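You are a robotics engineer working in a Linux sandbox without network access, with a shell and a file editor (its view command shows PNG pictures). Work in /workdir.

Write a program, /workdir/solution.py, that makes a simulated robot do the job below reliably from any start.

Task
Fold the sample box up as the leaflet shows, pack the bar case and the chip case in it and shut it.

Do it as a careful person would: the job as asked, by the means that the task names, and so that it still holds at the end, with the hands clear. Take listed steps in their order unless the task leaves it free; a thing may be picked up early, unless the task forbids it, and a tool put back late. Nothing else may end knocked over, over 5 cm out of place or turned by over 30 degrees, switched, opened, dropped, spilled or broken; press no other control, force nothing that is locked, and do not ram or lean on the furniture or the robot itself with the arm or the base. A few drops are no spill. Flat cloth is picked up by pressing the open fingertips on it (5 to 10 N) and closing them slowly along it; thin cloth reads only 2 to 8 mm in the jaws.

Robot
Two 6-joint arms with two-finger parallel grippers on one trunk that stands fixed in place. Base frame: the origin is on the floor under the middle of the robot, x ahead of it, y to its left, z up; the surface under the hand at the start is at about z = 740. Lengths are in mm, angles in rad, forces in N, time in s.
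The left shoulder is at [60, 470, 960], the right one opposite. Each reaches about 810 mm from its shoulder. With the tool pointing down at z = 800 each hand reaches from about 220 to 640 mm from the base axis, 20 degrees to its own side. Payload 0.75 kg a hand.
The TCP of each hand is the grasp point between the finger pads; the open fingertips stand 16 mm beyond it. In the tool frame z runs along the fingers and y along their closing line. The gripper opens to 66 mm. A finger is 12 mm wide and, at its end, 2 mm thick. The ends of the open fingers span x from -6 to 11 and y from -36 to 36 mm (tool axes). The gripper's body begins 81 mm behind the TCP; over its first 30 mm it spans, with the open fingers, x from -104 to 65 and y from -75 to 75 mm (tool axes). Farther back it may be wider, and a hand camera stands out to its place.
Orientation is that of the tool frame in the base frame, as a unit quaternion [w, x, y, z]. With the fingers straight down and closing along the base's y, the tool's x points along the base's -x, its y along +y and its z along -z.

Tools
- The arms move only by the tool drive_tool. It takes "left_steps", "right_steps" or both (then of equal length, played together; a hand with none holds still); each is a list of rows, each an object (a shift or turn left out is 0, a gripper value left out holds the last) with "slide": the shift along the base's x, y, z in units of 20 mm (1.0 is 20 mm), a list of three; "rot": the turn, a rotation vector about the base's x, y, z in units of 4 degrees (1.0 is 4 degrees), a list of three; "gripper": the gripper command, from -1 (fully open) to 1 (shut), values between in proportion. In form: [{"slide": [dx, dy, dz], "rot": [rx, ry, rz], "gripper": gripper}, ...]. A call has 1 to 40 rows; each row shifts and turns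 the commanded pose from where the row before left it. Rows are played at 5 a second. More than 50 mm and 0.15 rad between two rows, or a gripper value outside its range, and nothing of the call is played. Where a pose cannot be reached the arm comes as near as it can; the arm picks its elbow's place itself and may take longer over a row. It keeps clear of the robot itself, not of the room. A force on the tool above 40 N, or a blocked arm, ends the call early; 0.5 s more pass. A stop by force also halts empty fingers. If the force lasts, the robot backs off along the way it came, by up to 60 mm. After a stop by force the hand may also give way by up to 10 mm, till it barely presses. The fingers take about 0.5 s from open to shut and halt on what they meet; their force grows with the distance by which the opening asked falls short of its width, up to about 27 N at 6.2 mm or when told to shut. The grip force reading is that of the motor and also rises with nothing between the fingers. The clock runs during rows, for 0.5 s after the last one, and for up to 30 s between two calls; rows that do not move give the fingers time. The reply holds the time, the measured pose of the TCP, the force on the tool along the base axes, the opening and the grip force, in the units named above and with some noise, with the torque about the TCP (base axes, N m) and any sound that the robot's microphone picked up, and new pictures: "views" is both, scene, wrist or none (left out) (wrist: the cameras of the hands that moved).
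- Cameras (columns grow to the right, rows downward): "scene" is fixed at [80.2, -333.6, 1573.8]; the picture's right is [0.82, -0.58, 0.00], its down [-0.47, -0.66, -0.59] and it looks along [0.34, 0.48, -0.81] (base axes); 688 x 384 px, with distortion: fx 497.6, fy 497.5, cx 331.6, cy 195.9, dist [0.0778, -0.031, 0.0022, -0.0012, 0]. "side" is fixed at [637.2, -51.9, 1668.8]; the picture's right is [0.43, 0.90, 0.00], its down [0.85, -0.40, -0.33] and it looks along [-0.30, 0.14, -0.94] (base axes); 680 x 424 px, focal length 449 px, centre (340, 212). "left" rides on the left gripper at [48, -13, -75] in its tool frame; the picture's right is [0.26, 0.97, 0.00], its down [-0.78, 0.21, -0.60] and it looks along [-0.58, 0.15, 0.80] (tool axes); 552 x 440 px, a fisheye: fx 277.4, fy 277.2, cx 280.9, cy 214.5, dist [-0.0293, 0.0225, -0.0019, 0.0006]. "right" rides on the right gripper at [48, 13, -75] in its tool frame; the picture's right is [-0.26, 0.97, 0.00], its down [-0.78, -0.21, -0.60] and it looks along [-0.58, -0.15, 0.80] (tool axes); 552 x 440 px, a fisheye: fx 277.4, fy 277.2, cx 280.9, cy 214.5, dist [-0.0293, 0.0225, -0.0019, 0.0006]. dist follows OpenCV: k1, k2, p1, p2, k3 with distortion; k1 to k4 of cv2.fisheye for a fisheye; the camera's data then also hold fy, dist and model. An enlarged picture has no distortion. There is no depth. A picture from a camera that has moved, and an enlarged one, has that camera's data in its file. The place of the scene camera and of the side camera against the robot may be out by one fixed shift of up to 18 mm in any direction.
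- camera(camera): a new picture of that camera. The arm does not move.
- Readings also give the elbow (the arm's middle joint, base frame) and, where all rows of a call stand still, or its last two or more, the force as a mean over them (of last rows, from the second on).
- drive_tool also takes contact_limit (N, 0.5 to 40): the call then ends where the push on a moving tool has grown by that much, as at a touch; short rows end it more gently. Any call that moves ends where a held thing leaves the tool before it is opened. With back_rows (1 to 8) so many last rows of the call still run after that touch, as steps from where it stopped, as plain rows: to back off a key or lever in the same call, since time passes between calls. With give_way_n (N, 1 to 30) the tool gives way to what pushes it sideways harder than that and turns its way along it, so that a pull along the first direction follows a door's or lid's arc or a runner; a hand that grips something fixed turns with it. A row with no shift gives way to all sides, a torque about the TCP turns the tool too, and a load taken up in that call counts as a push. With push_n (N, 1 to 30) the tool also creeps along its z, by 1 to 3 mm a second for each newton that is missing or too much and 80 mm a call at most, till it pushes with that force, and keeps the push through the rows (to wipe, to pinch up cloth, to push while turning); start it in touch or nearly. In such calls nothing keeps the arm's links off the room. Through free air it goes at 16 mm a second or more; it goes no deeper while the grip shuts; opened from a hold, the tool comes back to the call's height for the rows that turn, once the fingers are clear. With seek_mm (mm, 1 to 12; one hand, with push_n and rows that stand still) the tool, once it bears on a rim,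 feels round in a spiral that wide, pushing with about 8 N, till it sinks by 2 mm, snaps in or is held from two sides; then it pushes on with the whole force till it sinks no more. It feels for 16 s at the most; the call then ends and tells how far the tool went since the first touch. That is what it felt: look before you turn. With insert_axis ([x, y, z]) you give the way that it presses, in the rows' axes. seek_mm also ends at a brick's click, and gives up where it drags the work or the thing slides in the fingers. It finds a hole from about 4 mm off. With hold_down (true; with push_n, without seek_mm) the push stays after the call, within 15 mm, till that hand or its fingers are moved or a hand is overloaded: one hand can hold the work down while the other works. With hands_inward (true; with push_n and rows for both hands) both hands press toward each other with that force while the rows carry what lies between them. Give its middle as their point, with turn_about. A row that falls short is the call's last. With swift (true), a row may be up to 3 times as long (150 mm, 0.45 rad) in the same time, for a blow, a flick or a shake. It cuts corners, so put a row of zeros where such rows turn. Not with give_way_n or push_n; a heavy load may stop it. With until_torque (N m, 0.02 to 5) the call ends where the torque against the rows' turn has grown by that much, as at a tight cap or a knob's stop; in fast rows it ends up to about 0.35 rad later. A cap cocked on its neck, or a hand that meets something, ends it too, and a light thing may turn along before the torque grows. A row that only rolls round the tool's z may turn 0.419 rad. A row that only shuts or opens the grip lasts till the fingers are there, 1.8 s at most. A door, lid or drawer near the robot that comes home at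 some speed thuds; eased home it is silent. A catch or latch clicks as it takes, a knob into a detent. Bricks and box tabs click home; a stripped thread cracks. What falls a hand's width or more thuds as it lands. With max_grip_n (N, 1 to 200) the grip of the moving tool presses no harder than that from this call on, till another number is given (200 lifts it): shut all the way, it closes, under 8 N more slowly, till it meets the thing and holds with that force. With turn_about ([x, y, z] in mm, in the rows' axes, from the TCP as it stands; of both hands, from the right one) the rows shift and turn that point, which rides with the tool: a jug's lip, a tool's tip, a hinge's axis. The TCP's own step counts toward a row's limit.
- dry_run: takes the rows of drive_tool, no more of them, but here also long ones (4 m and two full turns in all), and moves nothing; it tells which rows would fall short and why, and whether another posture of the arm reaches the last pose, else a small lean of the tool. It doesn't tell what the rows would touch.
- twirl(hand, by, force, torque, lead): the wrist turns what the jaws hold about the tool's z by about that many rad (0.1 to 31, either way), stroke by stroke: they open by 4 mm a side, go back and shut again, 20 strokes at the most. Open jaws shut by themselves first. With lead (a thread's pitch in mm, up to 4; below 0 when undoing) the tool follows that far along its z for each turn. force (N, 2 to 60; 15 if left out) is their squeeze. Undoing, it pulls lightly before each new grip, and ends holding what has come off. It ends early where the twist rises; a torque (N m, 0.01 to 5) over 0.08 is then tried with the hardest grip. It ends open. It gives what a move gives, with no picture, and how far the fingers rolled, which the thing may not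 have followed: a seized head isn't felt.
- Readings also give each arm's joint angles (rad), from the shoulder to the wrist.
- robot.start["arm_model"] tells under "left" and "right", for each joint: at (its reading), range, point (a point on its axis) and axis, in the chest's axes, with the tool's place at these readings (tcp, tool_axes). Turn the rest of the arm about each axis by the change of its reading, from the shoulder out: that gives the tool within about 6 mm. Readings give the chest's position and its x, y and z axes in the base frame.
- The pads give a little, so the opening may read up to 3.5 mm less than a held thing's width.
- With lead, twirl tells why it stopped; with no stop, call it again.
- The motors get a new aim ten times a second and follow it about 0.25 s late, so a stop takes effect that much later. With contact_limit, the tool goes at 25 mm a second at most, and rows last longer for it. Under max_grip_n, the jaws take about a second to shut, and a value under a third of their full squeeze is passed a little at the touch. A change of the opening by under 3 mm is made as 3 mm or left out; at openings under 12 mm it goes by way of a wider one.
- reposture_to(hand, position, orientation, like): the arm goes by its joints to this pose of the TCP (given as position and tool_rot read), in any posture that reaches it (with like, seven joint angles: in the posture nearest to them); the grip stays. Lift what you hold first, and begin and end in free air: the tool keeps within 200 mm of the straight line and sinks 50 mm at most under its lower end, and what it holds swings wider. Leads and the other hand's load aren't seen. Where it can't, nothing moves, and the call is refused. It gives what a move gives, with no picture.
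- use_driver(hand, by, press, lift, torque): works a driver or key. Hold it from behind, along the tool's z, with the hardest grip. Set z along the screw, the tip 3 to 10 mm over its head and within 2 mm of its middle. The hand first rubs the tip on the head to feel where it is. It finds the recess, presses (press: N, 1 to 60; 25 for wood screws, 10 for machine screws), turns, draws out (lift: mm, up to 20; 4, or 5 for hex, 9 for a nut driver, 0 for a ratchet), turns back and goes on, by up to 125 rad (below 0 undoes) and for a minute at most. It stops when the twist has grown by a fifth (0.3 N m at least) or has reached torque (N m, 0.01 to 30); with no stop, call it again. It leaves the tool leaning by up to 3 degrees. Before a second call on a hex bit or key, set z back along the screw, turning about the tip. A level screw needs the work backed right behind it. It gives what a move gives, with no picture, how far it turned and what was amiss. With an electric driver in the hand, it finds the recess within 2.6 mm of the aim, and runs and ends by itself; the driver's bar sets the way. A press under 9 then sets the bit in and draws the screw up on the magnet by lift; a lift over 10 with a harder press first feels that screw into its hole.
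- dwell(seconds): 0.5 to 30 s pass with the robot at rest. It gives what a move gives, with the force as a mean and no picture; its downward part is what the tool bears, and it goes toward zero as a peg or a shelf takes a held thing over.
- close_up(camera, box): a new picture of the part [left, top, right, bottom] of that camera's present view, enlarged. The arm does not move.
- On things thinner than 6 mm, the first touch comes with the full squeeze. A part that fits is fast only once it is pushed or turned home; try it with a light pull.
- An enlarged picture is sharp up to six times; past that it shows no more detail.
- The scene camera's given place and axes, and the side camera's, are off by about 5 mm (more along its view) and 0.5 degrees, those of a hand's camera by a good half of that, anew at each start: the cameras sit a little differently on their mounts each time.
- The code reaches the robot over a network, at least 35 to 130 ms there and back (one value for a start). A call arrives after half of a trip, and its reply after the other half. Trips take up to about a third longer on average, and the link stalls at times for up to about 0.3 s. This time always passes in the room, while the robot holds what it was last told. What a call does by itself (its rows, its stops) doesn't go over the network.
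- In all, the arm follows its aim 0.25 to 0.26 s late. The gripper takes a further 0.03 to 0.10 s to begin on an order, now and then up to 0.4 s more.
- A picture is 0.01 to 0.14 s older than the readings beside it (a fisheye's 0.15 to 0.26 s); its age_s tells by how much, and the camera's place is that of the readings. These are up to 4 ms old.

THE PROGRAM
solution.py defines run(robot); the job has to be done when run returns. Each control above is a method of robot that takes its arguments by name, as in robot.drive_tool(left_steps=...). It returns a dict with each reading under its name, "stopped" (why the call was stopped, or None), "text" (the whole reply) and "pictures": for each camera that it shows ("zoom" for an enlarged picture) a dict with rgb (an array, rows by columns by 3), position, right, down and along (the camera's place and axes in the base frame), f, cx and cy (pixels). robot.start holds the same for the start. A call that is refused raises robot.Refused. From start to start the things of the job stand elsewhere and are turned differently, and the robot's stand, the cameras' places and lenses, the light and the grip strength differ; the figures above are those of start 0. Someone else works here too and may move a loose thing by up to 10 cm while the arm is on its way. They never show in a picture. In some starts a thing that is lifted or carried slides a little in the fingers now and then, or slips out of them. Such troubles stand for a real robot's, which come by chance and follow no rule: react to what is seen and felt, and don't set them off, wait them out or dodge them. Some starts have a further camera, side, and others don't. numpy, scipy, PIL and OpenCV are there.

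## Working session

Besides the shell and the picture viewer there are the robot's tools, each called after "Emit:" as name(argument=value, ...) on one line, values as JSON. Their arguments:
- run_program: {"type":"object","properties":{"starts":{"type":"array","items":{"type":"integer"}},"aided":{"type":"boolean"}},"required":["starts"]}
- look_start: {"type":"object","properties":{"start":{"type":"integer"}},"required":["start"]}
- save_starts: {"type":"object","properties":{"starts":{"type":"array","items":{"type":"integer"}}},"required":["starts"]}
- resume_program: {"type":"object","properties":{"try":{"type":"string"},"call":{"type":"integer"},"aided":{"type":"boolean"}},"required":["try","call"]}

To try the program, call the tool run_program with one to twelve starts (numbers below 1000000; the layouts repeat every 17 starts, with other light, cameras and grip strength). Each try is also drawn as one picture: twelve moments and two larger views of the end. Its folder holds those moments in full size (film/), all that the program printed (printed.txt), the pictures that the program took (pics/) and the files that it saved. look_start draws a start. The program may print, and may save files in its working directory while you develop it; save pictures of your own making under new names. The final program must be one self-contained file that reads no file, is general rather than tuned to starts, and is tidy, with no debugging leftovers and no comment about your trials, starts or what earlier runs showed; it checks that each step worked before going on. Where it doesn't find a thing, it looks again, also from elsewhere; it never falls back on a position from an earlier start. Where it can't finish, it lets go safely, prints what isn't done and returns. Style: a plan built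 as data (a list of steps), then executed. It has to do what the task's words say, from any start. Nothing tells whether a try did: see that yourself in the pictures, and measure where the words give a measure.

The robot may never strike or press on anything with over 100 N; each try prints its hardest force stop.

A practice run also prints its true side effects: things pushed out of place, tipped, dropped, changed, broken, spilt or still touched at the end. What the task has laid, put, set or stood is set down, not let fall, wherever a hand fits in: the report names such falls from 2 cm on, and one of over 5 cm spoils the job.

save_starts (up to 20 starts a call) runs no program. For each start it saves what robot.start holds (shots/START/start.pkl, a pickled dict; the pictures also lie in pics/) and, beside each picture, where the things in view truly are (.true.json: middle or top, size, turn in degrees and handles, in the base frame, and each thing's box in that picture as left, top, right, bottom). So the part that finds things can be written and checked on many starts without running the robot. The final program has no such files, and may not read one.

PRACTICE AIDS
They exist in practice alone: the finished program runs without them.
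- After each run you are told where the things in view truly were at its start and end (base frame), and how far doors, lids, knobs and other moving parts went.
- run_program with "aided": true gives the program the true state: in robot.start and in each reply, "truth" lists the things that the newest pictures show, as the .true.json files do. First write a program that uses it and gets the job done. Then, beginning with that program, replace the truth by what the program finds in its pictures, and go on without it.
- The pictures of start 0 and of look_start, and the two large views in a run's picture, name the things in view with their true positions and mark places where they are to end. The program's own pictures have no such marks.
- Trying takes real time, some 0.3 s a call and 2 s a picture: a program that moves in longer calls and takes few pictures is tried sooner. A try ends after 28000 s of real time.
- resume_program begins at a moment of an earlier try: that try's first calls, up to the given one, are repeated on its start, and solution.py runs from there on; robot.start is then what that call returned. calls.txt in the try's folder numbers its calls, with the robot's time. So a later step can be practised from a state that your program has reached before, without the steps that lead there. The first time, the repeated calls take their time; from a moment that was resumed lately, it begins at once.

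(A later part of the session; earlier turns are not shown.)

View /tmp/ends.png

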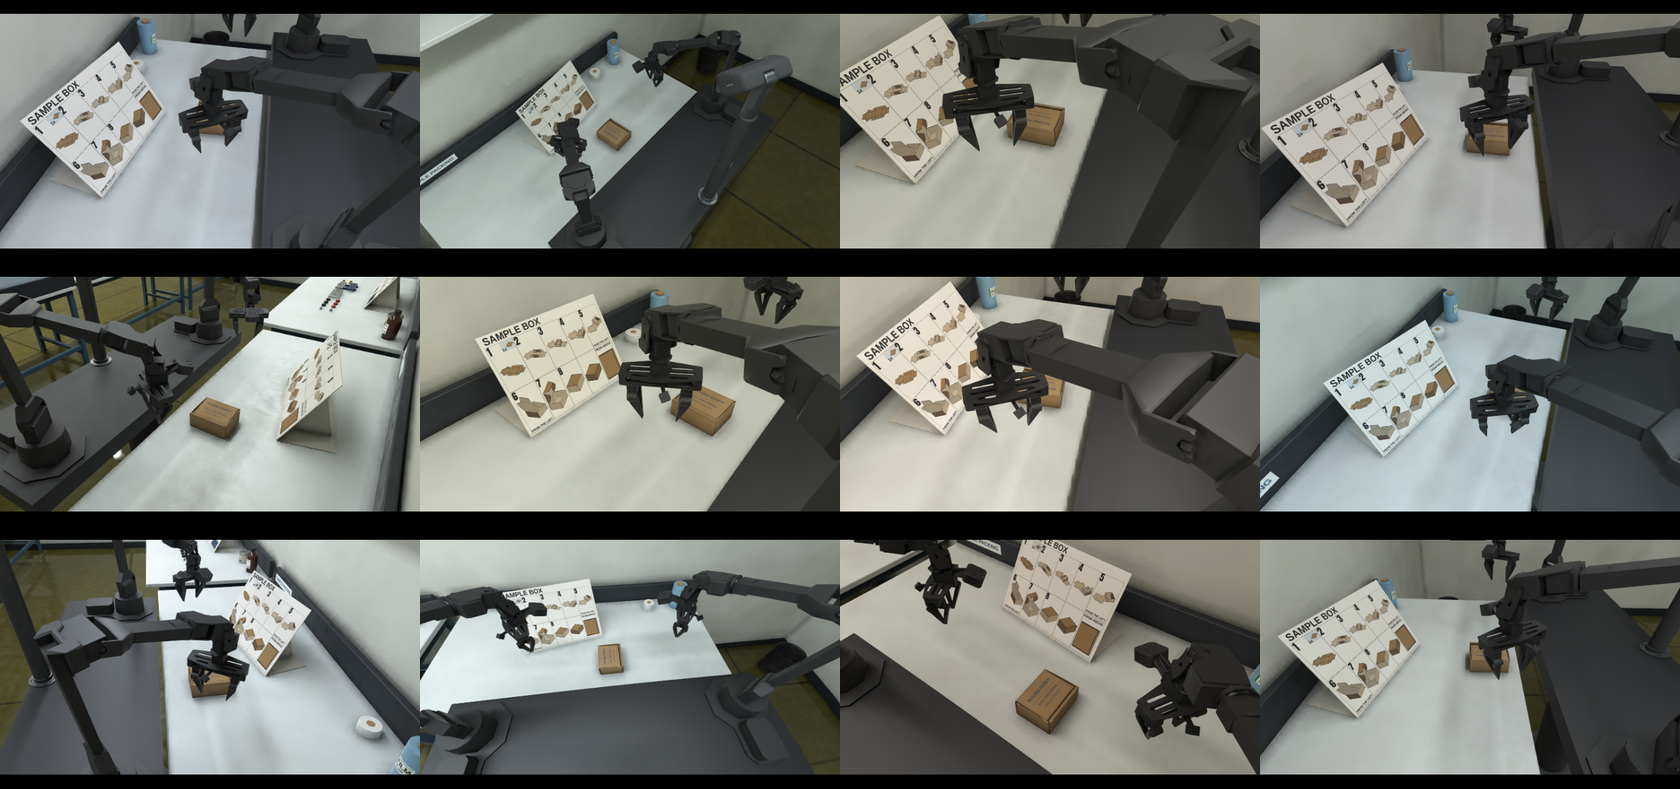

